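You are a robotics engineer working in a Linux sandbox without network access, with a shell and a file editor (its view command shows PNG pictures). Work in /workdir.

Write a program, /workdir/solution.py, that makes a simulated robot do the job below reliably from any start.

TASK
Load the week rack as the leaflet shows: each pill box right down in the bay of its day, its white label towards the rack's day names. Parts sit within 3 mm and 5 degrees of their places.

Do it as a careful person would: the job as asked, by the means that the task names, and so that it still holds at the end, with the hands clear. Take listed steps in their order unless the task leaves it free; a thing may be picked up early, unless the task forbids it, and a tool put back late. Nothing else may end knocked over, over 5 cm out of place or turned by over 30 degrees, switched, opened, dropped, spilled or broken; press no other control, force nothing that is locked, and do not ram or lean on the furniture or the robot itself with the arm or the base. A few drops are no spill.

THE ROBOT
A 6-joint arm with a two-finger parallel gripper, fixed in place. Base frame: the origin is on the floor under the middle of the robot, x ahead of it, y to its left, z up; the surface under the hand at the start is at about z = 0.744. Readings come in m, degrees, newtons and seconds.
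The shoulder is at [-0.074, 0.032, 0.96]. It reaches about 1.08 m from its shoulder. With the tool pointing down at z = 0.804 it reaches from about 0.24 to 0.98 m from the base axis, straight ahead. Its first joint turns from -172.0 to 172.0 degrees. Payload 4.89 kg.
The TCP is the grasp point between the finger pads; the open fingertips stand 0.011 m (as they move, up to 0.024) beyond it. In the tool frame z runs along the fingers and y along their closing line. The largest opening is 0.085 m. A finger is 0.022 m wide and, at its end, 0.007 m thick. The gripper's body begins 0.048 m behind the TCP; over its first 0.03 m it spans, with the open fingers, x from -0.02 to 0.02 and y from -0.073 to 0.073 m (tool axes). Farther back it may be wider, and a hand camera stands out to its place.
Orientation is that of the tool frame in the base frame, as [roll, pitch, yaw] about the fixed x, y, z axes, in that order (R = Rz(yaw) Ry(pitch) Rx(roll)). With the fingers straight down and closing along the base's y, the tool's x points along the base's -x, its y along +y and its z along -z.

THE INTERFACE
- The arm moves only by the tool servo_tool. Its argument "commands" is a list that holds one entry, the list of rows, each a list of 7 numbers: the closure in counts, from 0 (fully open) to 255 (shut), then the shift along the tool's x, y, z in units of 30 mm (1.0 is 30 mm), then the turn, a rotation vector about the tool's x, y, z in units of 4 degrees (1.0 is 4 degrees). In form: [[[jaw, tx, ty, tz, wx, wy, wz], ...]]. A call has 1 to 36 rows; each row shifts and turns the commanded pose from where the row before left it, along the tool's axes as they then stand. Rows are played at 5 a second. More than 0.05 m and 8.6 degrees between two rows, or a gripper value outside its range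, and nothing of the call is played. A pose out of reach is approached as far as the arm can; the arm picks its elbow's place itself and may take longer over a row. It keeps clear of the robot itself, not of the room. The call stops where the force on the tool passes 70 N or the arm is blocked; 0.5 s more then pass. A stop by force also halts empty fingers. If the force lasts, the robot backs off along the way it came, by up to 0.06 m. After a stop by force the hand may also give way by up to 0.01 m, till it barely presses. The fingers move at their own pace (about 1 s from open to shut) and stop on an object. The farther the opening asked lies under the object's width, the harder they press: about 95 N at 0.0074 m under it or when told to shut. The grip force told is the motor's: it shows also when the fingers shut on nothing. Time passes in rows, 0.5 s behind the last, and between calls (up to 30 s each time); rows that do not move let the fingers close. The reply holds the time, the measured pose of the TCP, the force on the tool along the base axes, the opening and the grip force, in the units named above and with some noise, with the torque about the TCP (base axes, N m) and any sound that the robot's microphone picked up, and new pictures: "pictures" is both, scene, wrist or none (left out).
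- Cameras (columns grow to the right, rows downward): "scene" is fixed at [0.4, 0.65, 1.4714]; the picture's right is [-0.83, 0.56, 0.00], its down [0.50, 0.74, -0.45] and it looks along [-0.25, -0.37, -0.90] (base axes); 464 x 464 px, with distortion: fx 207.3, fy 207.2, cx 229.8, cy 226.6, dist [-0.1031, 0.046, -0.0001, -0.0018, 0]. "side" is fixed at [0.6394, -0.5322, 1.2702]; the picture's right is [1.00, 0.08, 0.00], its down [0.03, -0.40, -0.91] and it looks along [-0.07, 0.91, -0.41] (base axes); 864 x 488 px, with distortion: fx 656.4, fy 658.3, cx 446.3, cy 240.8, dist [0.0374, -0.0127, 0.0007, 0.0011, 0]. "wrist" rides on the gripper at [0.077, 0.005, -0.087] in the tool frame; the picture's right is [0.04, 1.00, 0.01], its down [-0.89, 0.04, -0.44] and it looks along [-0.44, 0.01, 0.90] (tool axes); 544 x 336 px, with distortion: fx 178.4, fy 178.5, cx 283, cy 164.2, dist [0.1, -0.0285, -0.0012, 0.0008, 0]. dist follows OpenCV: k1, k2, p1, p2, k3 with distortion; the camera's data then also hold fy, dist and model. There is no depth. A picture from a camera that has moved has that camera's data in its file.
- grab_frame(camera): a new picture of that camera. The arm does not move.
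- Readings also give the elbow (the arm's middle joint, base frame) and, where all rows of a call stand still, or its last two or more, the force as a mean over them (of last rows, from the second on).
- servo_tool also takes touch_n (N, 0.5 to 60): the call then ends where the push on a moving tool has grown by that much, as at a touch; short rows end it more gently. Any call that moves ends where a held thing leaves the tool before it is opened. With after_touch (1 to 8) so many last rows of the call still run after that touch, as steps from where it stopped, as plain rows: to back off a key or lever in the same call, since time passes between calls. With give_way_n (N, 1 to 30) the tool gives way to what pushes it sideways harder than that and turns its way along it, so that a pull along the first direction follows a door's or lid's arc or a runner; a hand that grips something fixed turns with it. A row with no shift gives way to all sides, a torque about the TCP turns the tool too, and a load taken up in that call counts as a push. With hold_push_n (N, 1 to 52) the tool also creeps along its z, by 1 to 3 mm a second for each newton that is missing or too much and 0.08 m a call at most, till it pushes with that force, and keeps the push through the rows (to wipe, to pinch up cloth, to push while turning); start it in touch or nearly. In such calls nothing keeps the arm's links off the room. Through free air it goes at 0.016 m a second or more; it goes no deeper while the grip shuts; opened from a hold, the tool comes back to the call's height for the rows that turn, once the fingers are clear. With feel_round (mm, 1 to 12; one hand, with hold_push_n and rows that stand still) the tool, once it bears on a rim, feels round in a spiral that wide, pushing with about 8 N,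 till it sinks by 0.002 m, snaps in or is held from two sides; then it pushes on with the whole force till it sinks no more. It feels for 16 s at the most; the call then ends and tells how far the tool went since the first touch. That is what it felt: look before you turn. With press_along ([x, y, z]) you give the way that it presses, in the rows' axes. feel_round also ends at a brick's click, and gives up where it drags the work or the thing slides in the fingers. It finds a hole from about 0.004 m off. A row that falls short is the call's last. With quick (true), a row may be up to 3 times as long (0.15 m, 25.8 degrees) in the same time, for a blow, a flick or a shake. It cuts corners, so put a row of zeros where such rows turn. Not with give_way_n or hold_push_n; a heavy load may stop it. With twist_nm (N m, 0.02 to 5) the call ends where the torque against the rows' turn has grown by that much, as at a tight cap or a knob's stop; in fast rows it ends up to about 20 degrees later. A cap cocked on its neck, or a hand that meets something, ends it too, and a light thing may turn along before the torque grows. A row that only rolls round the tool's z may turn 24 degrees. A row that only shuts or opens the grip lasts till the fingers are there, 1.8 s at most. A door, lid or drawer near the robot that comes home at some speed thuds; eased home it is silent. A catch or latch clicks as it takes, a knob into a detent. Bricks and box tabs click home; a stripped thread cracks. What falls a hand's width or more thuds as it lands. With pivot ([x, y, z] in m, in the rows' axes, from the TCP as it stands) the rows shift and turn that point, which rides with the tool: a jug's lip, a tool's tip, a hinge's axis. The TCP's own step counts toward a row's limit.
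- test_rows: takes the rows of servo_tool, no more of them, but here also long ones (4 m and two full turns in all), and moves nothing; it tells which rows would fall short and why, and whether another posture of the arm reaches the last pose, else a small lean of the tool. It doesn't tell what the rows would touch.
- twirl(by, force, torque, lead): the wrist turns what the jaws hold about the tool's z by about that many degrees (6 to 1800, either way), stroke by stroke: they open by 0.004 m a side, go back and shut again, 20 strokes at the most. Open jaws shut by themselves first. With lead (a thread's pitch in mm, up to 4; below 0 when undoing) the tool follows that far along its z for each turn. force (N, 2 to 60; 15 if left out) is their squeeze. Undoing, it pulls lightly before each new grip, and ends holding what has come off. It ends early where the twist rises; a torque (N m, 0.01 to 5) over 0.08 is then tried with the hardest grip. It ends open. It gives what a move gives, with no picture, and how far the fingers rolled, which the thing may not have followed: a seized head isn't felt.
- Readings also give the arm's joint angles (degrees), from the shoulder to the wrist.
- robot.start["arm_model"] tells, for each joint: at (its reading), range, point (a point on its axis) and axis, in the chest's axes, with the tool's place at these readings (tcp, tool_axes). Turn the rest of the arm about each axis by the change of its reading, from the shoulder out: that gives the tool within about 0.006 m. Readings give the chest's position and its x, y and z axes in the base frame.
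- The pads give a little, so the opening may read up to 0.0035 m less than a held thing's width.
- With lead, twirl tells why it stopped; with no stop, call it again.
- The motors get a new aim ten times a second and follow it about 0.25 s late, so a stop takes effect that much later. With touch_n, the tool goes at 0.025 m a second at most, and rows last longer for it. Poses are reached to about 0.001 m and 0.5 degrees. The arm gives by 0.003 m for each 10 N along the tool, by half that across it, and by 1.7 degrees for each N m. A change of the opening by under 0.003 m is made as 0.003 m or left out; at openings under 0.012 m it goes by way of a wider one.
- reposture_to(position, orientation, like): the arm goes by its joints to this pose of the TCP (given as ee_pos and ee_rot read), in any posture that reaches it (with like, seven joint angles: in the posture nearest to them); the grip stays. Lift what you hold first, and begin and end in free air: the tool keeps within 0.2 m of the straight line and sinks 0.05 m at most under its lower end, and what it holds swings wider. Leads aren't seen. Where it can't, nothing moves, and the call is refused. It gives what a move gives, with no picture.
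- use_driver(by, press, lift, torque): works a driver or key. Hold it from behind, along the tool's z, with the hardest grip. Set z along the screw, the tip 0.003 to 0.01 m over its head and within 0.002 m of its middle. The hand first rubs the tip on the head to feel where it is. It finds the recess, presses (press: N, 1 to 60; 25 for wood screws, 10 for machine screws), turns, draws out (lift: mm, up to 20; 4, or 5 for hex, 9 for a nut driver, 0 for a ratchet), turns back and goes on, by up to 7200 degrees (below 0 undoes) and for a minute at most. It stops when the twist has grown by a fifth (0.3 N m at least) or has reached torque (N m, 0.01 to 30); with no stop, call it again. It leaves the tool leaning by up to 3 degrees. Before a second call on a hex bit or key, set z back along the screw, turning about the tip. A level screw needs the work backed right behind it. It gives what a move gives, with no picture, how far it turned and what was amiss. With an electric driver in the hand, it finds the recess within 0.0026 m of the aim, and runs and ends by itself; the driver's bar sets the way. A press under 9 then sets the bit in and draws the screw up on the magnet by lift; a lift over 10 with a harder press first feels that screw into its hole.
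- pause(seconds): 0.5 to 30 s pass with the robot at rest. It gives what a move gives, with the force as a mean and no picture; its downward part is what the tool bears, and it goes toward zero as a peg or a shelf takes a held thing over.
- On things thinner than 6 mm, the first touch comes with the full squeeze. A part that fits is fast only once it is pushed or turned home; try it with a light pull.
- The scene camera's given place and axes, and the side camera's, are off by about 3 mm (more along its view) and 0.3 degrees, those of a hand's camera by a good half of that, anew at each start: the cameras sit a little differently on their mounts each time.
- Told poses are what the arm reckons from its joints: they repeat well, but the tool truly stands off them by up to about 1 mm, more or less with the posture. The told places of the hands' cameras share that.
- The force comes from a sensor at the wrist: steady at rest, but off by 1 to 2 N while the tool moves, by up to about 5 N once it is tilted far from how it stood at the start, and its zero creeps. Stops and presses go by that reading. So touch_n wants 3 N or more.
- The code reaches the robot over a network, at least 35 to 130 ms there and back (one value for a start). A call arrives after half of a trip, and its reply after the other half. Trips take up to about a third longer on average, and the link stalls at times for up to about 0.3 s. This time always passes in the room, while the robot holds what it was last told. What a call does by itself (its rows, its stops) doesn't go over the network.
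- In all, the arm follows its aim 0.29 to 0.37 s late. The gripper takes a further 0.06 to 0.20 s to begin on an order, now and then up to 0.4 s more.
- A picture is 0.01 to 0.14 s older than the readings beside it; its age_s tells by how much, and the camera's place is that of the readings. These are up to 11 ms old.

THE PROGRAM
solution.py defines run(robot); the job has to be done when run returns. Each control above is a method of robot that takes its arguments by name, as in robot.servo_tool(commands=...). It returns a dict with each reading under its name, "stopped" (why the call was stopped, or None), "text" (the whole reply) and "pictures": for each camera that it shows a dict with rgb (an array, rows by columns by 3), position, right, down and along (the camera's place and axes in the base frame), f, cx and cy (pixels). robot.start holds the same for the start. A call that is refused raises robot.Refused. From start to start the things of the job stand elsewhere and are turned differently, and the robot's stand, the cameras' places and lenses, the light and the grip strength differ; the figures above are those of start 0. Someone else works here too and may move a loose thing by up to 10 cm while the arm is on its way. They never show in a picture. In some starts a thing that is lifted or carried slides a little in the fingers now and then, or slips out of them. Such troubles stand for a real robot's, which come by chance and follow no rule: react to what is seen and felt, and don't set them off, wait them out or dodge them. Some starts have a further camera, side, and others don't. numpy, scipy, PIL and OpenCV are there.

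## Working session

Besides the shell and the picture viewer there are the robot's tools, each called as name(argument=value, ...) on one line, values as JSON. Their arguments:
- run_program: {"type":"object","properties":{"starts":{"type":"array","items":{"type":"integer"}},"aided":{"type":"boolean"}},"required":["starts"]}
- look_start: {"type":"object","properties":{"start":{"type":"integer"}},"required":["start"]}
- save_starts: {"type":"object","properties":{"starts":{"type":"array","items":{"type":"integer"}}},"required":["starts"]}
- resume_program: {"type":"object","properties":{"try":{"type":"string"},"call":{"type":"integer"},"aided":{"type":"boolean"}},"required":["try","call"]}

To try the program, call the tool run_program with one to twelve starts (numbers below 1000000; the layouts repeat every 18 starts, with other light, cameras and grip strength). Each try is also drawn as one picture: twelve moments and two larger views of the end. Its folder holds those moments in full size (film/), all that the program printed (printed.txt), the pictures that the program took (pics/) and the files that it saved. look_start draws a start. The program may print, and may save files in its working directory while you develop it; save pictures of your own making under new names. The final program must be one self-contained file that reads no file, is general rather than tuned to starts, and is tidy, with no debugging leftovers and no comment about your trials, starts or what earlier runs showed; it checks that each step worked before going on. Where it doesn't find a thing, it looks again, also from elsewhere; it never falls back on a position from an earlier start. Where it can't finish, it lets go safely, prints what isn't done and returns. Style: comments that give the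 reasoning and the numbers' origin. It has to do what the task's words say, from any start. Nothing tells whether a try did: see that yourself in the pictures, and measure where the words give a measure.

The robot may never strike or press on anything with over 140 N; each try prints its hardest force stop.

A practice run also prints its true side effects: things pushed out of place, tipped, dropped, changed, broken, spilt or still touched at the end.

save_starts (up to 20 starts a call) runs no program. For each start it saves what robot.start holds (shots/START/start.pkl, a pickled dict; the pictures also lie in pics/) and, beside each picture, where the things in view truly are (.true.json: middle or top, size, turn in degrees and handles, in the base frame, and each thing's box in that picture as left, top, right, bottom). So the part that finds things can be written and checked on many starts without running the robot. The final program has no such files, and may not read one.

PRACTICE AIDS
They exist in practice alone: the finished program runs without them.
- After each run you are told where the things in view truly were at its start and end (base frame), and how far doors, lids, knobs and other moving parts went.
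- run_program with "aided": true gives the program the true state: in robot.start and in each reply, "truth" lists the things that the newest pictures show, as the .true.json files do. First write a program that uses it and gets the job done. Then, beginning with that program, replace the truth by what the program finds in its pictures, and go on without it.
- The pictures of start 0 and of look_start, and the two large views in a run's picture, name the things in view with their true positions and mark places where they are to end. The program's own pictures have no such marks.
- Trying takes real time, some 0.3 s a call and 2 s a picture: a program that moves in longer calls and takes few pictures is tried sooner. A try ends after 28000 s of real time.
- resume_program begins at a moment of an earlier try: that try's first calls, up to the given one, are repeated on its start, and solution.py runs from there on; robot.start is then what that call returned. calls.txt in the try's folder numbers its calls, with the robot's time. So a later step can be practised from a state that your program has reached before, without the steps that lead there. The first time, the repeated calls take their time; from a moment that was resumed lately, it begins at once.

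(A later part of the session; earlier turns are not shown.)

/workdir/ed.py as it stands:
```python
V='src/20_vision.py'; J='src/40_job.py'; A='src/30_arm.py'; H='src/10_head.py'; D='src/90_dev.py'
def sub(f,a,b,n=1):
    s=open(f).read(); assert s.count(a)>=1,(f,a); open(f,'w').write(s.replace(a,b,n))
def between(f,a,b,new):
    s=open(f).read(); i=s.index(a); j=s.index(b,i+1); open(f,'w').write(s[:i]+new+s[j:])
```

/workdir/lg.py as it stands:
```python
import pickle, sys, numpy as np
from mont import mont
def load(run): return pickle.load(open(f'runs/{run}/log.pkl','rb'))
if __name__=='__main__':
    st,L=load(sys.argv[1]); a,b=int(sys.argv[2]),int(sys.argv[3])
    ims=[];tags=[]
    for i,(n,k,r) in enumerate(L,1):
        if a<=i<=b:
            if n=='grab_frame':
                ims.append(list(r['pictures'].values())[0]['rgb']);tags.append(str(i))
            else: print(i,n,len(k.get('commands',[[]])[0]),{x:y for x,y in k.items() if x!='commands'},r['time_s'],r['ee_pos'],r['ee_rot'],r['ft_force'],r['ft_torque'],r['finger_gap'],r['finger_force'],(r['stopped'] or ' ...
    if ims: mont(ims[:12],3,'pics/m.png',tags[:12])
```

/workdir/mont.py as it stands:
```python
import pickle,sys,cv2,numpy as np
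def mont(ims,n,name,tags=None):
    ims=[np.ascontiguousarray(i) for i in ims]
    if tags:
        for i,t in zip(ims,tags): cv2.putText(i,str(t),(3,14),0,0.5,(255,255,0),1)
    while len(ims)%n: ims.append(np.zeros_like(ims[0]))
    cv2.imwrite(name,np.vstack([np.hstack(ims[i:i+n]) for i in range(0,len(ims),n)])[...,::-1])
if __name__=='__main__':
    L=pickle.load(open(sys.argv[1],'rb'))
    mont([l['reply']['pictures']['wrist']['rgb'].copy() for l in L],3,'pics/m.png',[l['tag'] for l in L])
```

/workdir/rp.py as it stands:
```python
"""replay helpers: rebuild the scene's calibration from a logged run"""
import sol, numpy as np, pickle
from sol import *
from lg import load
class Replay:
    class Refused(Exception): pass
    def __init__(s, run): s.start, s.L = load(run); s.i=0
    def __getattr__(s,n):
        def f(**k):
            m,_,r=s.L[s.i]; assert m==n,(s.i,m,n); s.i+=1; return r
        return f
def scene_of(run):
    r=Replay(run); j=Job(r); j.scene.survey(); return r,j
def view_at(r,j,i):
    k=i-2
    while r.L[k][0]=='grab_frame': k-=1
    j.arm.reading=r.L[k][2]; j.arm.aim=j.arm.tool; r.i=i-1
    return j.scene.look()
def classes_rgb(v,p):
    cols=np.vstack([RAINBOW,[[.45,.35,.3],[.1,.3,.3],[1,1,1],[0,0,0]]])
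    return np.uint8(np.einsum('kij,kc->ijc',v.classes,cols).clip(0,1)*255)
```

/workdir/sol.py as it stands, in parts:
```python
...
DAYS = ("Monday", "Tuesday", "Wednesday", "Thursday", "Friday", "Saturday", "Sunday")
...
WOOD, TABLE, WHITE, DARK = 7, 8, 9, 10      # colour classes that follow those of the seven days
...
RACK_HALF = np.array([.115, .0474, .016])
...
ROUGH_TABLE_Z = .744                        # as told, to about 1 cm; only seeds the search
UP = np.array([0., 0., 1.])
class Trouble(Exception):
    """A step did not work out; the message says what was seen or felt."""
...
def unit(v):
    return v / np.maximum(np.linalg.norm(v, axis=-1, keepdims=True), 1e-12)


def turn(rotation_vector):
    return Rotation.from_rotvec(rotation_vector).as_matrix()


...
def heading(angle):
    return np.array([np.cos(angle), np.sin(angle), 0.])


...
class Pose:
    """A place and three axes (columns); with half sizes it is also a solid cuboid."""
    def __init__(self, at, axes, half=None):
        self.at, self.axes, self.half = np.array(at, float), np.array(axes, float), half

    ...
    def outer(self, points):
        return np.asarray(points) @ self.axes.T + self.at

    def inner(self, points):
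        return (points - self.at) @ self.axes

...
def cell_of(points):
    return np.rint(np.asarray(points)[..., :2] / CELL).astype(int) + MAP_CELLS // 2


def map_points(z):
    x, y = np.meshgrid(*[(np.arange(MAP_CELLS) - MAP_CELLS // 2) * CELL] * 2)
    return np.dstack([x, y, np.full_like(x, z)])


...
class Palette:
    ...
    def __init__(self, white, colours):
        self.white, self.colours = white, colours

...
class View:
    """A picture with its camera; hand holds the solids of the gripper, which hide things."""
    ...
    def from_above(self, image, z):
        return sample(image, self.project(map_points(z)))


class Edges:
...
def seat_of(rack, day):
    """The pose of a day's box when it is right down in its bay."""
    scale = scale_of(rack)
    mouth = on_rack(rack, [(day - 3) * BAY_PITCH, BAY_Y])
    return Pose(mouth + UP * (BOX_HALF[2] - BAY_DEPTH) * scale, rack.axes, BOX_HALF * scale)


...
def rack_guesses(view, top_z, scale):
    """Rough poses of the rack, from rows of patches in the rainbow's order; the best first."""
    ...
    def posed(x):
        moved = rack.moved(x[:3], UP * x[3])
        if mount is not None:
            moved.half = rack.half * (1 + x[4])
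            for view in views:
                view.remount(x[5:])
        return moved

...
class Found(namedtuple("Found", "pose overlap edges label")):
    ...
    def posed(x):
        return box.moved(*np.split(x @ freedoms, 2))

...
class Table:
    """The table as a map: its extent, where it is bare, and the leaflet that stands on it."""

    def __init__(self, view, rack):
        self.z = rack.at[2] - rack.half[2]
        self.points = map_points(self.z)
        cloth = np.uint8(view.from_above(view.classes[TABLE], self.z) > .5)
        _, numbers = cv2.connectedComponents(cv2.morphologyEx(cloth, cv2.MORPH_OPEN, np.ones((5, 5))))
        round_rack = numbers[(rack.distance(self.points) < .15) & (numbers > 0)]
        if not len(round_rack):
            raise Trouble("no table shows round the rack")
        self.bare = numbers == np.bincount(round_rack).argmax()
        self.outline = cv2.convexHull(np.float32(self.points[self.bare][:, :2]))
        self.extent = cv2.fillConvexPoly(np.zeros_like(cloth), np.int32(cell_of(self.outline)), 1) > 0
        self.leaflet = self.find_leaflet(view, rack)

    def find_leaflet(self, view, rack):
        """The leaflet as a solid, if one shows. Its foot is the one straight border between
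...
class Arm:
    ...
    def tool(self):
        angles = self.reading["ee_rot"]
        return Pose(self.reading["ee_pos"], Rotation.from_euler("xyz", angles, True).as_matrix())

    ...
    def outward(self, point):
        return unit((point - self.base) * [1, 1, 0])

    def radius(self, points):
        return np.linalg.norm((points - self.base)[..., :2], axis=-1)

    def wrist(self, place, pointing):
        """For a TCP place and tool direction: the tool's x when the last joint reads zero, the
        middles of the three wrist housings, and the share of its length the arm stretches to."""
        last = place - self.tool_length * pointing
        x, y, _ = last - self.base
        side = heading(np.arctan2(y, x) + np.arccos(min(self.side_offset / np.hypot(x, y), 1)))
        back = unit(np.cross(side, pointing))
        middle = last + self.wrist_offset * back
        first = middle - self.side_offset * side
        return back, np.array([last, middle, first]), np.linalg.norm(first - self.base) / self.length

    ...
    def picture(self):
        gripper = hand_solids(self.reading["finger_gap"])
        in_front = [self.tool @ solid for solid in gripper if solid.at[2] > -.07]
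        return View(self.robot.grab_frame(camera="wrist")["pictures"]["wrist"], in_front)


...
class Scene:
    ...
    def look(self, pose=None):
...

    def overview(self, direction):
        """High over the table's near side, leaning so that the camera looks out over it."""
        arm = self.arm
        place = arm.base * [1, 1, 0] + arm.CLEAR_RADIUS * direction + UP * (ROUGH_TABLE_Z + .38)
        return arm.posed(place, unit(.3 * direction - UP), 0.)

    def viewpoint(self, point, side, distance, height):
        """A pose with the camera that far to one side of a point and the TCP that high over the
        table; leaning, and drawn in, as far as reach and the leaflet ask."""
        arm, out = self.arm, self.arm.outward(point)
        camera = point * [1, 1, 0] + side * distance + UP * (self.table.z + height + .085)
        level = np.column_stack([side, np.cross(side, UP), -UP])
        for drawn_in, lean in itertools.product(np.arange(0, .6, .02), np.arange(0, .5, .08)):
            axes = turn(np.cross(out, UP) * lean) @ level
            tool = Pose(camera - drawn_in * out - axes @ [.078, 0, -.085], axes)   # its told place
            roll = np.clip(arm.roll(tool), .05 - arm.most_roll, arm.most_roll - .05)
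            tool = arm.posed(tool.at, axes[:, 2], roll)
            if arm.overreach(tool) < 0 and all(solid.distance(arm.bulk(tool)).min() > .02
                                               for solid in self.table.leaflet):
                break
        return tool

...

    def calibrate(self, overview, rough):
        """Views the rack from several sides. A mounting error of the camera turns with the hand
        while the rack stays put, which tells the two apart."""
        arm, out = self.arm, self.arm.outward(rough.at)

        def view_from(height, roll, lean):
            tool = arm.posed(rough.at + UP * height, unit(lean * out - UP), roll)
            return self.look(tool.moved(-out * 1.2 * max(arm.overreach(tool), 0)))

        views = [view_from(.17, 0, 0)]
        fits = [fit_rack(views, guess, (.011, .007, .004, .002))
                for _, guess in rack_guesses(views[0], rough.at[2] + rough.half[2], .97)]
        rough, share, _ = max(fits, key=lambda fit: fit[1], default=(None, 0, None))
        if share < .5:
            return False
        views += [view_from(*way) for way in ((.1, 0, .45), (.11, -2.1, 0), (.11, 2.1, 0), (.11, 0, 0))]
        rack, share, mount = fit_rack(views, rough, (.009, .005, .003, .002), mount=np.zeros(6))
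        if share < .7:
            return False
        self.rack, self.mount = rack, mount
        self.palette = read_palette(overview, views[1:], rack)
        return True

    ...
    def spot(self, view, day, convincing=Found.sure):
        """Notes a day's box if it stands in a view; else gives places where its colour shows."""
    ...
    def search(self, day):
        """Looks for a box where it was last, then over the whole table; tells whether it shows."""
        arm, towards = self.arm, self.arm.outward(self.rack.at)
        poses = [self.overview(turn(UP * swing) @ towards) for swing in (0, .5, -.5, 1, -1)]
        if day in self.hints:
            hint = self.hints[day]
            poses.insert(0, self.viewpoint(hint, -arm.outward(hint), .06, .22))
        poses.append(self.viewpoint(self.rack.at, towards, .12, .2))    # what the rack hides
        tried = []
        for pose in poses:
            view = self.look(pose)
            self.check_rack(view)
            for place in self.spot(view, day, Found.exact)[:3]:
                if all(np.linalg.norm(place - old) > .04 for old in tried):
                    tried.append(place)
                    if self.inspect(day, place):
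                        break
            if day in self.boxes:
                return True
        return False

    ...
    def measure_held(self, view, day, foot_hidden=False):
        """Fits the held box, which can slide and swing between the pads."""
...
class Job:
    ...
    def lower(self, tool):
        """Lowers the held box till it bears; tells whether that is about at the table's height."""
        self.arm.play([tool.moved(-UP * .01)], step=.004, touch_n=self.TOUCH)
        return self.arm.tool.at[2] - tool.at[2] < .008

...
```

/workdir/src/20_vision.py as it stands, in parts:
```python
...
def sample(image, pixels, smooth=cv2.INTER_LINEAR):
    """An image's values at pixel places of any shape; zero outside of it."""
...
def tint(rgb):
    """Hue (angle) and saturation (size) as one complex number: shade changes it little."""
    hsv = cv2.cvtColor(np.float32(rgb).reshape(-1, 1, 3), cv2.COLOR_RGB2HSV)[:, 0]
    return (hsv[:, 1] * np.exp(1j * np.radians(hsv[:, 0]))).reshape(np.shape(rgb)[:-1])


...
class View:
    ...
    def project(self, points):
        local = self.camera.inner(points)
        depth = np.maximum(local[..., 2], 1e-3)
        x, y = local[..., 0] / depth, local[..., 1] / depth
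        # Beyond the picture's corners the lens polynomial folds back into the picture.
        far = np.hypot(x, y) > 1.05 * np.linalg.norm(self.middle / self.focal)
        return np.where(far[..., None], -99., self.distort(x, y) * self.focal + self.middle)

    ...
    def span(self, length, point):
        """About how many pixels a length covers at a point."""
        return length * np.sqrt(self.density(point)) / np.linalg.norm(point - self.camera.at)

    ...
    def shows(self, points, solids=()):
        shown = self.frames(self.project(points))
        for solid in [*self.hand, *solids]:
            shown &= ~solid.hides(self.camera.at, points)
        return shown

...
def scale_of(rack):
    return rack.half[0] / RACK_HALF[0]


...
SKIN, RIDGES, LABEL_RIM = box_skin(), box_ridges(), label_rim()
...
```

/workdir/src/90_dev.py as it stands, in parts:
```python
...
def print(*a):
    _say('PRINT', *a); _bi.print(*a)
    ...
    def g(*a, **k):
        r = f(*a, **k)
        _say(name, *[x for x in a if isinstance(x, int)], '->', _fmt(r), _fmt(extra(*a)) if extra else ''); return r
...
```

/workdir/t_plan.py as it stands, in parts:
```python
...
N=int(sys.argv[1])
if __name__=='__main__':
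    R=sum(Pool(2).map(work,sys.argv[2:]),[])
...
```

View /workdir/pics/m.png

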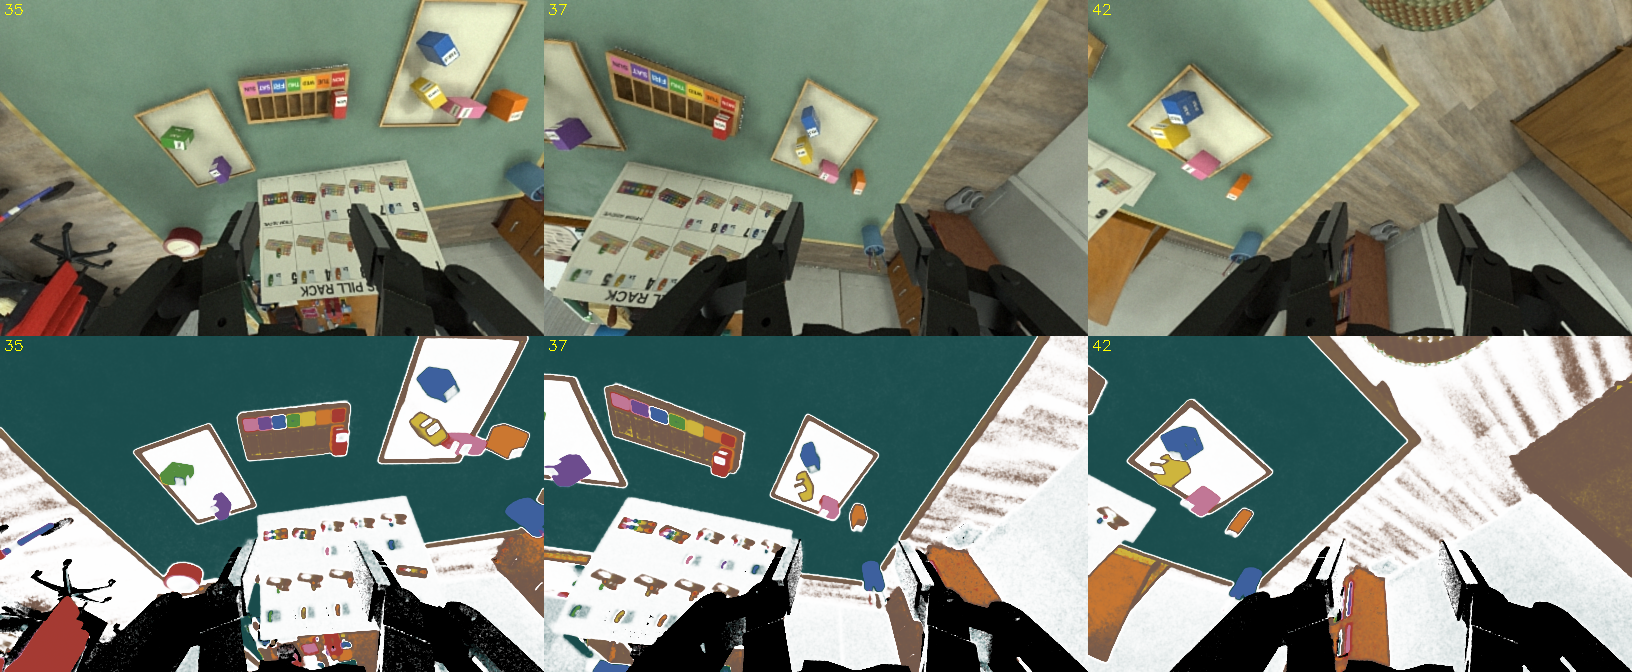

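```bash
cd /workdir && cat > t_top.py <<'E'
from rp import *
import sys,glob,collections
np.set_printoptions(precision=2,suppress=True)
def truth_boxes(rep,half):
    out={}
    for t in rep['truth']:
        for d,n in enumerate(DAYS):
            if t['name'].startswith(n.lower()) and t['tilt']<3: out[d]=Pose(t['centre'],turn(UP*np.radians(t['yaw'])),half)
    return out
if __name__=='__main__':
  tot=bad=0
  for run in sorted(glob.glob('runs/012_*')):
    r,j=scene_of(run[5:]); s=j.scene; B=[]
    for i,(n,k,rep) in enumerate(r.L,1):
        if n!='grab_frame': continue
        v=view_at(r,j,i); tb=truth_boxes(rep,s.box_half)
        for d,b in tb.items():
            tiles,normals,_,label=SKIN
            pts=b.outer(tiles*scale_of(s.rack))[((normals@b.axes.T)[:,2]>.5)&~label]
            pts=pts[v.shows(pts,[x for e,x in tb.items() if e!=d])]
            if len(pts)<10 or v.span(.02,b.at)<6 or unit(v.camera.at-b.at)[2]<.4: continue
            sh=np.array([sample(c,v.project(pts)).mean() for c in v.classes]); tot+=1
            if sh[:7].argmax()!=d or sh[d]<.3: bad+=1; B.append((i,d,int(sh.argmax()),round(float(sh[d]),2)))
    print(run,B)
  print(tot,bad)
E
OMP_NUM_THREADS=1 python3 t_top.py
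```

```text
runs/012_start18 [(4, 2, 7, 0.24), (59, 3, 8, 0.02), (88, 1, 7, 0.05)]
runs/012_start19 []
runs/012_start20 [(2, 1, 9, 0.01), (2, 6, 5, 0.19)]
runs/012_start21 [(56, 0, 9, 0.13), (56, 1, 7, 0.11), (58, 3, 8, 0.14), (120, 3, 8, 0.04), (123, 3, 8, 0.01), (126, 3, 8, 0.02), (130, 1, 7, 0.17), (130, 3, 8, 0.06), (232, 1, 7, 0.25), (232, 5, 9, 0.28), (242, 3, 8, 0.29)]
runs/012_start22 [(4, 2, 7, 0.13)]
runs/012_start23 [(27, 2, 7, 0.28)]
runs/012_start24 []
runs/012_start26 [(35, 0, 6, 0.19), (38, 0, 6, 0.31), (41, 0, 6, 0.28), (45, 0, 6, 0.21), (53, 1, 7, 0.18), (56, 1, 7, 0.1), (59, 1, 0, 0.15), (63, 1, 7, 0.15), (89, 3, 8, 0.0), (92, 3, 8, 0.03), (95, 3, 8, 0.01), (99, 2, 7, 0.23), (99, 3, 8, 0.01), (117, 3, 8, 0.01)]
runs/012_start27 []
runs/012_start28 [(248, 6, 9, 0.0)]
runs/012_start33 []
runs/012_start7 [(2, 1, 7, 0.12), (4, 2, 8, 0.27), (45, 3, 8, 0.03)]
1758 36
```

```bash
cd /workdir && grep -B9 -A5 "does not show" runs/012_start18/dev.txt | cut -c1-190; echo; grep -B9 -A8 "does not show" runs/012_start21/dev.txt | cut -c1-190; python3 - <<'E'
from lg import load
st,L=load('012_start19'); last=None
for i,(n,k,r) in enumerate(L,1):
    t=[(x['centre'],x['yaw'],x['tilt']) for x in r['truth'] if x['name']=='week rack']
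    if t and t!=last: print(i,t,r.get('ee_pos')); last=t
E
```

```text
[76] measure_held 1 -> None ((61, Found(<200.2 814.3 843.3|171.4 87.8 66.2> ov0.94 ed0.94 lb0.00)), <-0.5 -0.1 20.9|-0.1 -82.0 -179.7>)
[76] choose_target 1 False -> (<200.5 817.3 778.7|180.0 -8.0 -104.8>, False) 
[78] STOP {'touch_n': 5.0} stopped in row 24: touch [0.2006, 0.8173, 0.7791] [-0.5, 0.2, 1.2] 0.0496 49.9 []
[80] choose_grip 1 True -> (<198.5 809.0 773.7|180.0 36.0 -104.7>, 0.0494, 0.0674) 
[82] refit 5 -> False (13, Found(<319.9 715.1 774.6|0.0 0.0 -98.7> ov0.31 ed0.03 lb0.07))
[82] spot 5 -> () (0, None)
[82] refit 1 -> True (1, Found(<199.7 815.3 757.2|104.2 90.0 0.0> ov0.93 ed0.93 lb0.75))
[82] choose_grip 1 True -> (<198.2 809.3 772.6|180.0 36.0 -104.2>, 0.0494, 0.0674) 
[86] choose_target 1 True -> (<235.7 780.0 782.0|-179.8 -53.9 179.9>, False) 
[88] PRINT Tuesday's box: it does not show in the fingers as expected
[88] choose_target 1 -> (<235.7 780.0 782.0|-179.8 -53.9 179.9>, False) 
[90] STOP {'touch_n': 5.0} stopped in row 24: touch [0.2358, 0.7805, 0.7829] [0.3, -0.6, 0.3] 0.0496 49.6 []
[94] check_rack -> False (2, (<586.9 380.6 759.5|0.0 0.0 -147.4>, 0.0000, None))
[94] spot 1 -> () (73, Found(<219.3 780.4 777.3|0.0 0.0 179.9> ov0.90 ed1.00 lb1.00))
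[94] choose_grip 1 True -> (<219.3 780.4 801.4|180.0 0.0 179.9>, 0.0494, 0.0674) 

[120] choose_target 3 True -> (<607.9 512.6 805.5|-179.8 0.6 -6.0>, True) 
[123] measure_held 3 -> None ((64, Found(<607.4 512.4 808.4|0.5 0.1 -6.2> ov0.68 ed0.69 lb0.60)), <-0.9 0.1 27.5|179.8 0.6 0.2>)
[123] check_rack -> True (1, (<605.4 499.5 756.2|0.0 0.0 -6.2>, 0.9508, []))
[126] measure_held 3 -> None ((64, Found(<606.8 513.0 793.9|-0.2 2.7 -7.0> ov0.67 ed0.78 lb0.60)), <-0.1 -0.6 24.8|179.9 -1.9 0.6>)
[126] enter_bay 3 -> True <-0.1 0.5 15.4|-0.2 2.7 -0.8>
[127] STOP {'touch_n': 20.0} stopped in row 11: touch [0.6061, 0.5126, 0.8039] [-0.5, -0.2, 2.7] 0.0496 29.2 []
[127] push_home 3 -> True <-0.4 0.7 0.6|0.0 0.9 -0.4>
[130] check_rack -> True (1, (<605.5 499.8 756.1|0.0 0.0 -6.2>, 0.9118, []))
[130] refit 3 -> False (17, Found(<605.8 512.8 783.2|0.0 0.0 -2.6> ov0.54 ed0.56 lb0.40))
[130] PRINT Thursday's box: it does not show where it was
[134] check_rack -> True (1, (<605.1 499.8 755.5|0.0 0.0 -6.0>, 0.8000, []))
[134] spot 3 -> ([0.6136 0.532  0.7721]) (12, Found(<598.0 528.0 769.3|0.0 0.0 -92.5> ov0.94 ed0.69 lb0.00))
[138] locate6 2 Found(<602.4 518.7 782.9|12.5 6.8 -5.2> ov0.73 ed0.73 lb0.70)
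[140] locate6 3 Found(<605.6 513.3 779.4|1.4 -0.1 -5.0> ov0.72 ed0.72 lb0.75)
[142] locate6 4 Found(<607.3 513.1 779.7|1.3 -2.9 -5.4> ov0.69 ed0.75 lb0.79)
[142] inspect 3 -> True (90, <607.3 513.1 779.7|0.0 -0.0 -5.4>)
[142] pressing 3 -> <606.5 512.8 831.4|-180.0 0.0 177.3> 
[144] check_rack -> True (1, (<605.2 499.7 756.0|0.0 0.0 -6.1>, 0.8968, []))
1 [([0.572, 0.452, 0.761], 118.0, 0)] [0.6596, 0.0035, 1.1235]
55 [([0.572, 0.452, 0.761], 117.0, 0)] [0.603, 0.3625, 0.82]
146 [([0.57, 0.452, 0.761], 116.0, 0)] [0.5732, 0.4178, 0.8395]
164 [([0.567, 0.452, 0.761], 115.0, 0)] [0.5699, 0.4178, 0.8342]
173 [([0.564, 0.451, 0.761], 114.0, 0)] [0.5661, 0.4191, 0.8322]
```

```bash
cd /workdir && cat > t_cls.py <<'E'
from rp import *
from mont import mont
import sys
np.set_printoptions(precision=2,suppress=True)
A=[];B=[];C={}
for a in sys.argv[1:]:
    run,i=a.split(':')
    if run not in C:
        C[run]=scene_of(run); p=C[run][1].scene.palette;t=tint(p.colours/p.white); print(run,np.degrees(np.angle(t)),abs(t),p.colours.max(1))
    r,j=C[run]; p=j.scene.palette
    v=view_at(r,j,int(i)); A.append(np.uint8(v.rgb*255)); B.append(classes_rgb(v,p))
mont(A+B,len(A),'pics/m.png',sys.argv[1:]*2)
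E
python3 t_cls.py 012_start21:130 012_start26:45 012_start26:92 012_start18:88; awk -F'[][]' '$2>=138 && $2<=185' runs/012_start19/dev.txt | cut -c1-200
```

```text
012_start21 [   4.08   30.81   53.44  103.36 -137.64  -90.4   -29.94   32.74  158.4 ] [0.71 0.75 0.72 0.57 0.62 0.52 0.44 0.44 0.14] [0.92 0.94 0.94 0.66 0.69 0.59 0.87 0.86 0.5 ]
012_start26 [   1.07   27.2    48.73  109.5  -138.96  -96.43  -32.55   32.67  145.18] [0.69 0.79 0.77 0.54 0.67 0.55 0.44 0.43 0.22] [0.87 0.98 0.99 0.65 0.78 0.69 0.82 0.81 0.51]
012_start18 [   9.29   30.97   52.19  112.55 -136.67  -92.15  -28.16   37.78  144.71] [0.7  0.72 0.64 0.42 0.58 0.46 0.34 0.37 0.11] [0.62 0.74 0.77 0.47 0.5  0.46 0.76 0.63 0.4 ]
[139] measure_held 2 -> None ((1, Found(<573.3 417.1 862.4|0.3 1.0 116.7> ov0.98 ed0.88 lb0.94)), <0.8 -0.2 23.7|179.9 -1.0 -179.2>)
[139] check_rack -> True (1, (<570.6 450.8 761.9|0.0 0.0 117.6>, 0.6212, []))
[139] choose_target 2 True -> (<573.0 418.1 807.7|179.9 1.0 -61.6>, True) 
[142] measure_held 2 -> None ((4, Found(<573.1 418.3 814.1|0.1 -1.8 118.1> ov0.97 ed0.88 lb0.94)), <0.8 -0.2 23.3|179.9 -1.0 -179.2>)
[142] check_rack -> True (1, (<570.8 450.9 761.7|0.0 0.0 117.5>, 0.8000, []))
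[145] measure_held 2 -> None ((4, Found(<573.6 418.7 803.8|-0.5 -1.6 118.0> ov0.96 ed0.95 lb1.00)), <0.7 -0.2 23.1|179.9 -1.0 -179.2>)
[146] enter_bay 2 -> False <-0.4 -0.1 32.6|-0.2 -0.0 0.1>
[148] measure_held 2 -> None ((1, Found(<574.1 417.7 862.7|-0.5 1.0 116.8> ov0.95 ed0.80 lb0.94)), <2.0 -0.9 22.5|179.1 -1.7 -178.4>)
[148] check_rack -> True (3, (<568.8 450.8 762.0|0.0 0.0 116.7>, 0.8036, []))
[148] choose_target 2 True -> (<569.8 418.7 806.6|179.2 1.7 -61.7>, True) 
[151] measure_held 2 -> None ((4, Found(<569.4 418.5 813.4|0.4 -2.1 117.7> ov0.97 ed0.88 lb1.00)), <0.8 -0.5 23.0|179.4 0.4 -179.3>)
[151] check_rack -> True (1, (<569.0 451.0 761.4|0.0 0.0 116.6>, 0.7927, []))
[154] measure_held 2 -> None ((4, Found(<570.2 420.2 803.4|0.1 -0.8 116.8> ov0.98 ed0.90 lb0.93)), <0.8 -0.5 17.0|179.4 0.4 -179.3>)
[155] enter_bay 2 -> False <-0.1 -0.3 37.9|-0.3 -0.0 -0.1>
[157] measure_held 2 -> None ((1, Found(<571.7 418.4 862.2|0.2 0.1 117.3> ov0.96 ed0.80 lb0.93)), <1.7 -0.6 17.2|179.2 -1.6 -179.1>)
[157] check_rack -> True (1, (<568.6 450.6 762.5|0.0 0.0 116.9>, 0.7808, []))
[157] choose_target 2 True -> (<569.9 418.5 801.9|179.2 1.6 -62.2>, True) 
[160] measure_held 2 -> None ((4, Found(<570.9 418.3 814.1|0.2 -1.0 117.5> ov0.96 ed0.96 lb1.00)), <1.7 -0.6 17.2|179.2 -1.6 -179.1>)
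[160] check_rack -> True (1, (<568.9 450.5 762.2|0.0 0.0 116.7>, 0.8514, []))
[163] measure_held 2 -> None ((4, Found(<572.3 416.5 805.2|-0.3 -0.9 117.2> ov0.94 ed1.00 lb1.00)), <1.7 -0.6 16.9|179.2 -1.6 -179.1>)
[164] enter_bay 2 -> False <-0.4 0.4 33.0|-0.2 0.0 -0.1>
[166] measure_held 2 -> None ((1, Found(<572.0 417.8 862.6|-0.3 -0.7 117.6> ov0.94 ed0.74 lb0.93)), <2.0 -0.8 16.7|178.9 -1.1 -179.6>)
[166] check_rack -> True (3, (<565.3 450.6 762.2|0.0 0.0 115.7>, 0.8136, []))
[166] choose_target 2 True -> (<565.6 418.9 801.0|178.9 1.1 -63.9>, True) 
[169] measure_held 2 -> None ((4, Found(<565.5 419.2 812.4|-0.0 -1.8 115.9> ov0.96 ed0.95 lb1.00)), <2.0 -0.8 16.8|178.9 -1.1 -179.6>)
[169] check_rack -> True (1, (<565.6 450.6 761.5|0.0 0.0 115.5>, 0.8400, []))
[172] measure_held 2 -> None ((4, Found(<568.9 417.0 804.3|-0.2 0.4 115.4> ov0.93 ed0.95 lb0.93)), <2.0 -0.8 16.2|178.9 -1.1 -179.6>)
[173] enter_bay 2 -> False <-0.1 -0.2 32.4|0.1 0.3 0.1>
[175] measure_held 2 -> None ((1, Found(<567.8 418.6 861.5|-0.1 -0.6 116.0> ov0.95 ed0.67 lb0.93)), <1.3 -0.6 17.0|179.1 -0.7 -179.9>)
[175] check_rack -> True (3, (<562.6 450.3 761.9|0.0 0.0 114.6>, 0.7931, []))
[175] choose_target 2 True -> (<562.7 418.2 801.1|179.1 0.7 -65.4>, True) 
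[178] measure_held 2 -> None ((4, Found(<563.1 417.6 813.5|0.1 0.0 114.7> ov0.96 ed0.86 lb0.87)), <1.3 -0.6 17.1|179.1 -0.7 -179.9>)
[178] check_rack -> True (1, (<563.0 450.6 761.7|0.0 0.0 114.4>, 0.8289, []))
[181] measure_held 2 -> None ((4, Found(<564.8 417.4 803.7|-0.4 0.3 114.3> ov0.93 ed0.90 lb0.87)), <1.3 -0.6 17.0|179.1 -0.7 -179.9>)
[181] enter_bay 2 -> True <-0.6 -0.9 19.8|-0.4 0.3 -0.2>
[182] STOP {'touch_n': 20.0} stopped in row 12: touch [0.5639, 0.4183, 0.8024] [1.5, -0.5, 1.9] 0.0493 33.4 []
[182] push_home 2 -> False <-0.5 -1.0 1.5|-0.6 0.0 -0.1>
[184] pressing 2 -> <563.8 417.5 837.0|180.0 0.0 -65.4> 
```

View /workdir/pics/m.png

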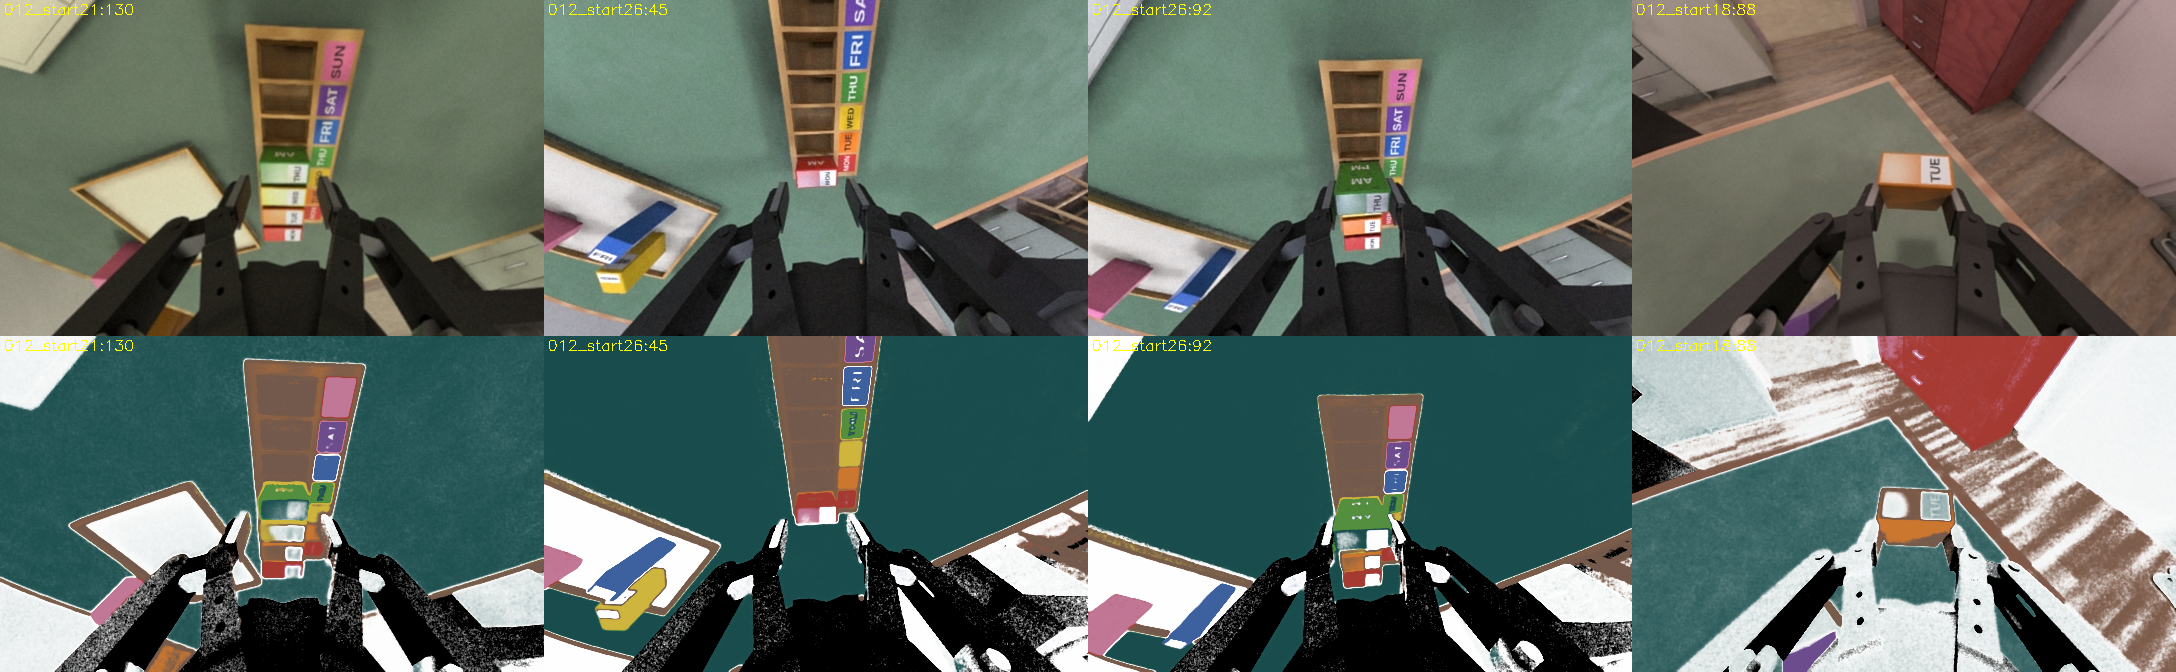

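```bash
cd /workdir && cat > t_enter.py <<'E'
import glob,re,sys,numpy as np
from lg import load
from sol import *
for run in sorted(sum((glob.glob(f'runs/{a}_*') for a in sys.argv[1:]),[])):
    st,L=load(run[5:]); lines=open(run+'/dev.txt').read().split('\n')
    for n,l in enumerate(lines):
        m=re.match(r'\[(\d+)\] enter_bay (\d) -> (\w+) <(.*)>',l)
        if not m: continue
        p=re.match(r'\[(\d+)\] measure_held.*?Found\(<(\S+) (\S+) (\S+)\|',lines[n-1])
        if not p: print(run[5:],l,'   (no push)',lines[n-1][:100]); continue
        i=int(p[1]); d=int(m[2]); r=L[i-2][2]
        T={t['name'].split()[0]:t for t in L[i-1][2]['truth']}
        b=T.get(DAYS[d].lower()); k=T.get('week')
        if not b or not k: continue
        sc=k['size'][0]/.23
        rack=Pose(k['centre'],turn(UP*np.radians(k['yaw'])),RACK_HALF*b['size'][2]/.06)
        off=seat_of(rack,d).inner(np.array(b['centre']))*1000
        rz=float(re.search(r'<\S+ \S+ (\S+)\|',[x for x in lines[:n] if 'check_rack' in x][-1])[1])
        depth_true=(k['foot_top_z'][1]-b['foot_top_z'][0])*1000
        depth=rz+16*sc-(float(p[4])-30*sc)
        if depth<4.5 or m[3]=='False' or int(m[1])!=i: print(run[5:],i,d,m[3],'lift' if int(m[1])!=i else '    ','stop' if r['stopped'] else '    ',r['ft_force'],r['finger_force'],f'depth {depth:.1f} true {depth_true:.0f}',off.round(1),b['tilt'])
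E
python3 t_enter.py 010 012; python3 lg.py 012_start19 141 147
```

```text
010_start10 41 0 False lift      [-1.9, -2.4, 13.4] 41.0 depth 3.9 true 3 [ 0.7  1.9 21. ] 1
010_start10 50 0 False lift      [-3.1, -2.6, 13.1] 40.5 depth 4.2 true 3 [ 0.4  1.  21. ] 1
010_start10 59 0 True           [-0.9, -1.3, 13.1] 40.7 depth 4.4 true 3 [ 0.4  1.  20. ] 1
010_start10 127 1 False lift      [-3.9, -2.8, 17.6] 41.8 depth 2.8 true 2 [-0.6  1.2 21. ] 2
010_start10 154 2 False lift      [-3.7, -2.8, 15.3] 41.4 depth 3.8 true 3 [-0.7  1.2 21. ] 1
010_start10 163 2 True           [-1.3, -2.5, 14.5] 41.7 depth 4.0 true 3 [-0.7  1.7 20. ] 1
010_start12 65 2 False lift      [-4.0, 1.4, 18.1] 20.1 depth 2.4 true 2 [ 0.2  1.2 20.9] 2
010_start14 71 2 False lift stop [-0.8, 0.0, 0.9] 24.6 depth -0.3 true 1 [ 1.7  2.1 22.9] 2
010_start8 124 3 True           [-3.7, -3.1, 8.5] 18.3 depth 3.3 true 3 [ 1.2  1.7 20. ] 3
010_start8 [269] enter_bay 6 -> False <-3.4 0.8 24.0|0.3 -5.8 1.2>    (no push) [269] check_rack -> True (1, (<452.3 634.1 746.6|0.0 0.0 8.4>, 0.6842, []))
010_start8 277 6 True           [-0.8, -3.3, 6.2] 19.1 depth 3.7 true 7 [ 0.4  1.2 16. ] 1
010_start9 [46] enter_bay 1 -> False <-4.9 0.2 7.7|-0.3 30.9 -0.7>    (no push) [46] check_rack -> True (1, (<573.2 443.6 762.5|0.0 0.0 55.0>, 0.7742, []))
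012_start19 145 2 False lift      [-1.3, -2.4, 15.8] 33.3 depth 4.3 true 4 [-0.7  0.7 19.9] 1
012_start19 154 2 False lift      [-1.9, -1.3, 8.7] 33.1 depth 4.4 true 2 [-0.5  1.  21.9] 1
012_start19 163 2 False lift      [-1.0, -4.6, 17.1] 33.1 depth 3.4 true 3 [-0.5  1.  20.9] 1
012_start19 172 2 False lift      [-0.6, -2.4, 17.7] 33.7 depth 3.6 true 5 [-0.3  1.4 18.9] 1
012_start19 181 2 True           [-1.2, -4.4, 17.3] 33.6 depth 4.4 true 4 [ 0.3  0.4 19.9] 1
012_start19 248 5 True           [-0.3, -2.6, 16.4] 33.1 depth 3.7 true 2 [ 1.1  1.  21.9] 1
012_start19 273 6 True           [-3.1, -3.1, 18.8] 33.0 depth 4.2 true 3 [ 0.1  1.  20.9] 1
141 servo_tool 11 {'touch_n': 5.0} 359.8 [0.5731, 0.4179, 0.8374] [179.7, 1.1, -61.6] [0.1, 0.1, -0.2] [0.0, -0.02, 0.0] 0.0496 33.1 
143 servo_tool 1 {} 361.0 [0.573, 0.4181, 0.835] [179.6, 1.2, -61.6] [0.1, -0.2, -0.4] [0.03, -0.02, -0.01] 0.0496 33.2 
144 servo_tool 7 {'touch_n': 20.0} 363.2 [0.5736, 0.4179, 0.8273] [-179.7, 0.8, -61.6] [-1.3, -2.4, 15.8] [-0.1, 0.05, -0.02] 0.0496 33.3 
146 servo_tool 5 {} 365.1 [0.5732, 0.4178, 0.8395] [-179.9, 1.0, -61.6] [0.2, -0.6, -0.9] [0.09, 0.01, -0.04] 0.0496 33.1 
147 servo_tool 5 {} 366.9 [0.5727, 0.4189, 0.8852] [179.6, 0.7, -61.6] [-0.1, -0.3, -1.1] [0.04, -0.04, -0.02] 0.0496 33.8 
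```

```bash
cd /workdir && cat > t_enter2.py <<'E'
import glob,re,sys,numpy as np
from lg import load
from sol import *
np.set_printoptions(precision=2,suppress=True,linewidth=150)
def off_of(rep,d):
    T={t['name'].split()[0]:t for t in rep['truth']}
    b=T.get(DAYS[d].lower()); k=T.get('week')
    if not b or not k: return None
    rack=Pose(k['centre'],turn(UP*np.radians(k['yaw'])),RACK_HALF*b['size'][2]/.06)
    return np.r_[seat_of(rack,d).inner(np.array(b['centre']))*1000,(b['yaw']-k['yaw']+180)%360-180,b['tilt']]
rows=[]
for run in sorted(sum((glob.glob(f'runs/{a}_*') for a in sys.argv[1:]),[])):
    st,L=load(run[5:]); lines=open(run+'/dev.txt').read().split('\n'); s=''
    for n,l in enumerate(lines):
        m=re.match(r'\[(\d+)\] enter_bay (\d) -> (\w+) <(.*)>',l)
        p=m and re.match(r'\[(\d+)\] measure_held',lines[n-1])
        if not p: continue
        i=int(p[1]); d=int(m[2]); r=L[i-2][2]
        a,b,c=off_of(L[i-4][2],d),off_of(L[i-1][2],d),off_of(L[-2][2],d)
        if a is None or b is None or c is None: continue
        f=20 if r['stopped'] else r['ft_force'][2]
        s+=f' {d}:{f:.0f}'
        rows.append(np.r_[f,a,b,c])
    print(run[5:],s)
R=np.array(rows)
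for name,m in (('free',R[:,0]<2),('mid',(R[:,0]>=2)&(R[:,0]<9)),('stuck',R[:,0]>=9)):
    print(name,m.sum(),'before',R[m,1:6].mean(0),R[m,1:6].std(0),'\n   in',R[m,6:11].mean(0),R[m,6:11].std(0),'\n   final',R[m,11:].mean(0),R[m,11:].std(0))
E
python3 t_enter2.py 010 012
```

```text
010_start10  0:13 0:13 0:13 1:18 1:12 2:15 2:14 3:13 4:12 5:11 6:8
010_start11  0:4 1:3 2:3 3:5 4:5 5:4 6:6
010_start12  0:9 1:7 2:18 2:11 3:6 4:10 5:12 6:10
010_start14  0:13 1:11 2:20 2:12 3:13 4:12 5:12 6:11
010_start15  0:9 1:8 2:11 3:12 4:9 5:12 6:6
010_start16  0:5 1:5 2:8 3:6 4:9 5:4 6:8
010_start17  0:3 1:3 2:1 3:3 4:3 5:2 6:2
010_start2  0:6 1:9 2:5 3:6 4:6 5:8 6:7
010_start5  0:14 1:12 2:10 3:13 4:12 5:11 6:14
010_start7 
010_start8  0:13 1:12 2:10 3:8 4:7 5:9 6:6
010_start9  0:3 1:3 2:3 3:4 4:3 5:2 6:2
012_start18  0:5 1:4 2:6 3:4 4:5 5:5 6:4
012_start19  0:15 1:18 2:16 2:9 2:17 2:18 2:17 3:17 4:14 5:16 6:19
012_start20  0:3 1:5 2:4 3:6 4:4 5:4 6:4
012_start21  0:2 1:2 2:3 3:3 4:2 5:2 6:2
012_start22  0:4 1:5 2:6 3:3 4:7 5:4 6:9
012_start23  0:7 1:10 2:8 3:5 4:7 5:8 6:8
012_start24  0:10 2:6 3:8 4:8 5:7 6:9
012_start26  0:4 1:5 2:4 3:3 4:5 5:4 6:4
012_start27  0:5 1:10 2:11 3:10 4:8 5:10 6:8
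012_start28  0:5 1:6 2:8 3:6 4:7 5:6 6:6
012_start33  0:9 1:8 2:7 3:10 4:11 5:8 6:7
012_start7  0:10 1:7 2:10 3:6 4:5 5:9 6:6
free 2 before [ 0.18  0.83 30.5   0.5   0.5 ] [0.12 0.44 0.5  0.5  0.5 ] 
   in [ 0.18  0.83 13.5   0.    0.5 ] [0.12 0.44 0.5  0.   0.5 ] 
   final [0.24 0.33 1.   0.   0.5 ] [0.06 0.06 0.   0.   0.5 ]
mid 111 before [ 0.25  1.19 30.16  0.13  0.84] [0.92 0.64 1.23 0.59 0.62] 
   in [ 0.19  1.2  15.37  0.14  0.75] [0.61 0.54 1.6  0.53 0.56] 
   final [ 0.19  1.09  0.61 -0.01  0.27] [0.58 0.51 0.44 0.56 0.5 ]
stuck 57 before [ 0.45  1.29 30.09  0.09  0.88] [0.89 0.58 1.   0.66 0.53] 
   in [ 0.36  1.26 18.76  0.12  0.91] [0.68 0.47 1.71 0.59 0.47] 
   final [0.18 1.   0.76 0.02 0.39] [0.64 0.56 0.48 0.58 0.52]
```

```bash
cd /workdir && python3 - <<'E'
from ed import *
sub(A,'''    def radius(self, points):''','''    def bearing(self, point):
        x, y, _ = point - self.base
        return np.arctan2(y, x)

    def radius(self, points):''')
sub(A,'''        x, y, _ = last - self.base
        side = heading(np.arctan2(y, x) + np.arccos(min(self.side_offset / np.hypot(x, y), 1)))''',
'''        side = heading(self.bearing(last) + np.arccos(min(self.side_offset / self.radius(last), 1)))''')
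sub(A,'''        return back, np.array([last, middle, first]), np.linalg.norm(first - self.base) / self.length''',
'''        stretch = np.linalg.norm(first - self.base) / self.length
        return back, np.array([last, middle, first]), stretch''')
between(J,'''    def overview(self, direction):''','''    def viewpoint''','''    def overview(self, bearing):
        """High over the table's near side, leaning so that the camera looks out over it."""
        arm = self.arm
        out = heading(np.clip(bearing, -arm.CLEAR_BEARING, arm.CLEAR_BEARING))
        place = arm.base * [1, 1, 0] + arm.CLEAR_RADIUS * out + UP * (ROUGH_TABLE_Z + .38)
        return arm.posed(place, unit(.3 * out - UP), 0.)

''')
between(J,'''        arm = self.arm
        first = arm.outward(arm.tool.at)''','''    def calibrate''','''        def look_for_rack(bearing):
            view = self.look(self.overview(bearing))
            return view, rack_guesses(view, ROUGH_TABLE_Z + 2 * RACK_HALF[2])

        first = self.arm.bearing(self.arm.tool.at)
        for swing in np.radians([0, -45, 45, -90, 90, -135, 135]):
            overview, guesses = look_for_rack(first + swing)
            if guesses:
                bearing = self.arm.bearing(guesses[0].at)
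                overview, guesses = look_for_rack(bearing)
            if guesses and self.calibrate(overview, guesses[0]):
                break
        else:
            raise Trouble("the rack was not found")
        # The table is wider than one picture.
        views = [self.look(self.overview(bearing + swing)) for swing in (-.5, .5, 0)]
        self.table = Table(views, self.rack)
        for view, day in itertools.product(views[::-1], range(7)):
            if day not in self.boxes:
                self.spot(view, day)

''')
sub(J,'''        arm, towards = self.arm, self.arm.outward(self.rack.at)
        poses = [self.overview(turn(UP * swing) @ towards) for swing in (0, .5, -.5, 1, -1)]''',
'''        arm, rack = self.arm, self.rack.at
        poses = [self.overview(arm.bearing(rack) + swing) for swing in (0, .5, -.5, 1, -1)]''')
sub(J,'''self.viewpoint(self.rack.at, towards, .12, .2))    # what the rack hides''','''self.viewpoint(rack, arm.outward(rack), .12, .2))  # what the rack hides''')
sub(V,'''    def __init__(self, view, rack):
        self.z = rack.at[2] - rack.half[2]
        self.points = map_points(self.z)
        cloth = np.uint8(view.from_above(view.classes[TABLE], self.z) > .5)
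        _, numbers = cv2.connectedComponents(cv2.morphologyEx(cloth, cv2.MORPH_OPEN, np.ones((5, 5))))
''','''    def __init__(self, views, rack):
        """The last of the views faces the rack, and counts where they overlap."""
        self.z = rack.at[2] - rack.half[2]
        self.points, cloth = map_points(self.z), False
        for view in views:
            cloth = np.where(view.shows(self.points),
                             view.from_above(view.classes[TABLE], self.z) > .5, cloth)
        cloth = cv2.morphologyEx(np.uint8(cloth), cv2.MORPH_OPEN, np.ones((5, 5)))
        _, numbers = cv2.connectedComponents(cloth)
''')
sub(V,'''        self.extent = cv2.fillConvexPoly(np.zeros_like(cloth), np.int32(cell_of(self.outline)), 1) > 0
        self.leaflet = self.find_leaflet(view, rack)''','''        self.extent = cv2.fillConvexPoly(0 * cloth, np.int32(cell_of(self.outline)), 1) > 0
        self.leaflet = self.find_leaflet(views[-1], rack)''')
E
cat > t_guess.py <<'E'
import glob,sys,numpy as np
from lg import load
import sol
from sol import *
# values of best guess in every overview-like picture, and whether it is the true rack
for run in sorted(sum((glob.glob(f'runs/{a}_*') for a in sys.argv[1:]),[])):
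    st,L=load(run[5:]); s=''
    rack=[t for t in st['truth'] if t['name']=='week rack'][0]
    for i,(n,k,r) in enumerate(L[:20],1):
        if n=='grab_frame' and r['pictures']['wrist']['position'][2]>1.15:
            v=View(r['pictures']['wrist']); g=rack_guesses(v,.776,.97)
            s+=f' | {i}:'+' '.join(f"{val:.2f}{'*' if np.linalg.norm((p.at-rack['centre'])[:2])<.04 else ''}" for val,p in g[:3])
    print(run[5:],s)
E
OMP_NUM_THREADS=1 python3 t_guess.py 009 010 012
```

```text
009_start1  | 2:0.91* 0.63* 0.53* | 4:0.89* 0.65* 0.55*
009_start2  | 2:0.84* 0.54* 0.50*
009_start3  | 2:0.89* 0.69* 0.62* | 4:0.88* 0.73* 0.57*
009_start6  | 2:0.86* 0.59* | 4:0.85* 0.61* 0.45
010_start10  | 2:0.46 | 4:0.90* 0.56* 0.48*
010_start11  | 2:0.90* 0.60* 0.49 | 4:0.91* 0.63* 0.49
010_start12  | 2:0.71* 0.58 0.57 | 4:0.95* 0.62* 0.49
010_start14  | 2:0.91* 0.70* 0.50* | 4:0.91* 0.67* 0.53*
010_start15  | 2:0.94* 0.67* 0.58* | 4:0.91* 0.69* 0.54
010_start16  | 2:0.85* 0.59*
010_start17  | 2:0.85* 0.58* | 4:0.89* 0.63* 0.46
010_start2  | 2:0.84* 0.68* 0.49
010_start5  | 2:0.86* 0.51* | 4:0.88* 0.59* 0.50
010_start7  | 2:0.47 0.46 | 4:0.48 0.46 0.46 | 6:0.50 0.48 0.47 | 8:0.49 0.48 0.47 | 11:0.49 0.48 0.48
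010_start8  | 2:0.89* 0.56* 0.47* | 4:0.86* 0.55* 0.47*
010_start9  | 2:0.53 | 4:0.47 0.46 0.45 | 6:0.87* 0.59* 0.56*
012_start18  | 2:0.51* 0.48 0.48 | 4:0.89* 0.63* 0.53
012_start19  | 2: | 4:0.50 0.47 0.46 | 7:0.93* 0.60* 0.52
012_start20  | 2:0.88* 0.65* 0.49* | 4:0.88* 0.63* 0.58*
012_start21  | 2:0.95* 0.66* 0.56*
012_start22  | 2:0.61* 0.45 | 4:0.85* 0.51 0.51*
012_start23  | 2:0.88* 0.54* 0.49*
012_start24  | 2:0.66* 0.51 0.49 | 4:0.90* 0.62* 0.54
012_start26  | 2:0.91* 0.55 0.54 | 4:0.90* 0.59* 0.50*
012_start27  | 2:0.88* 0.63* 0.49* | 4:0.91* 0.68* 0.54
012_start28  | 2:0.88* 0.56 0.56*
012_start33  | 2: | 4: | 7:0.92* 0.68* 0.51
012_start7  | 2:0.77* 0.49* 0.46
```

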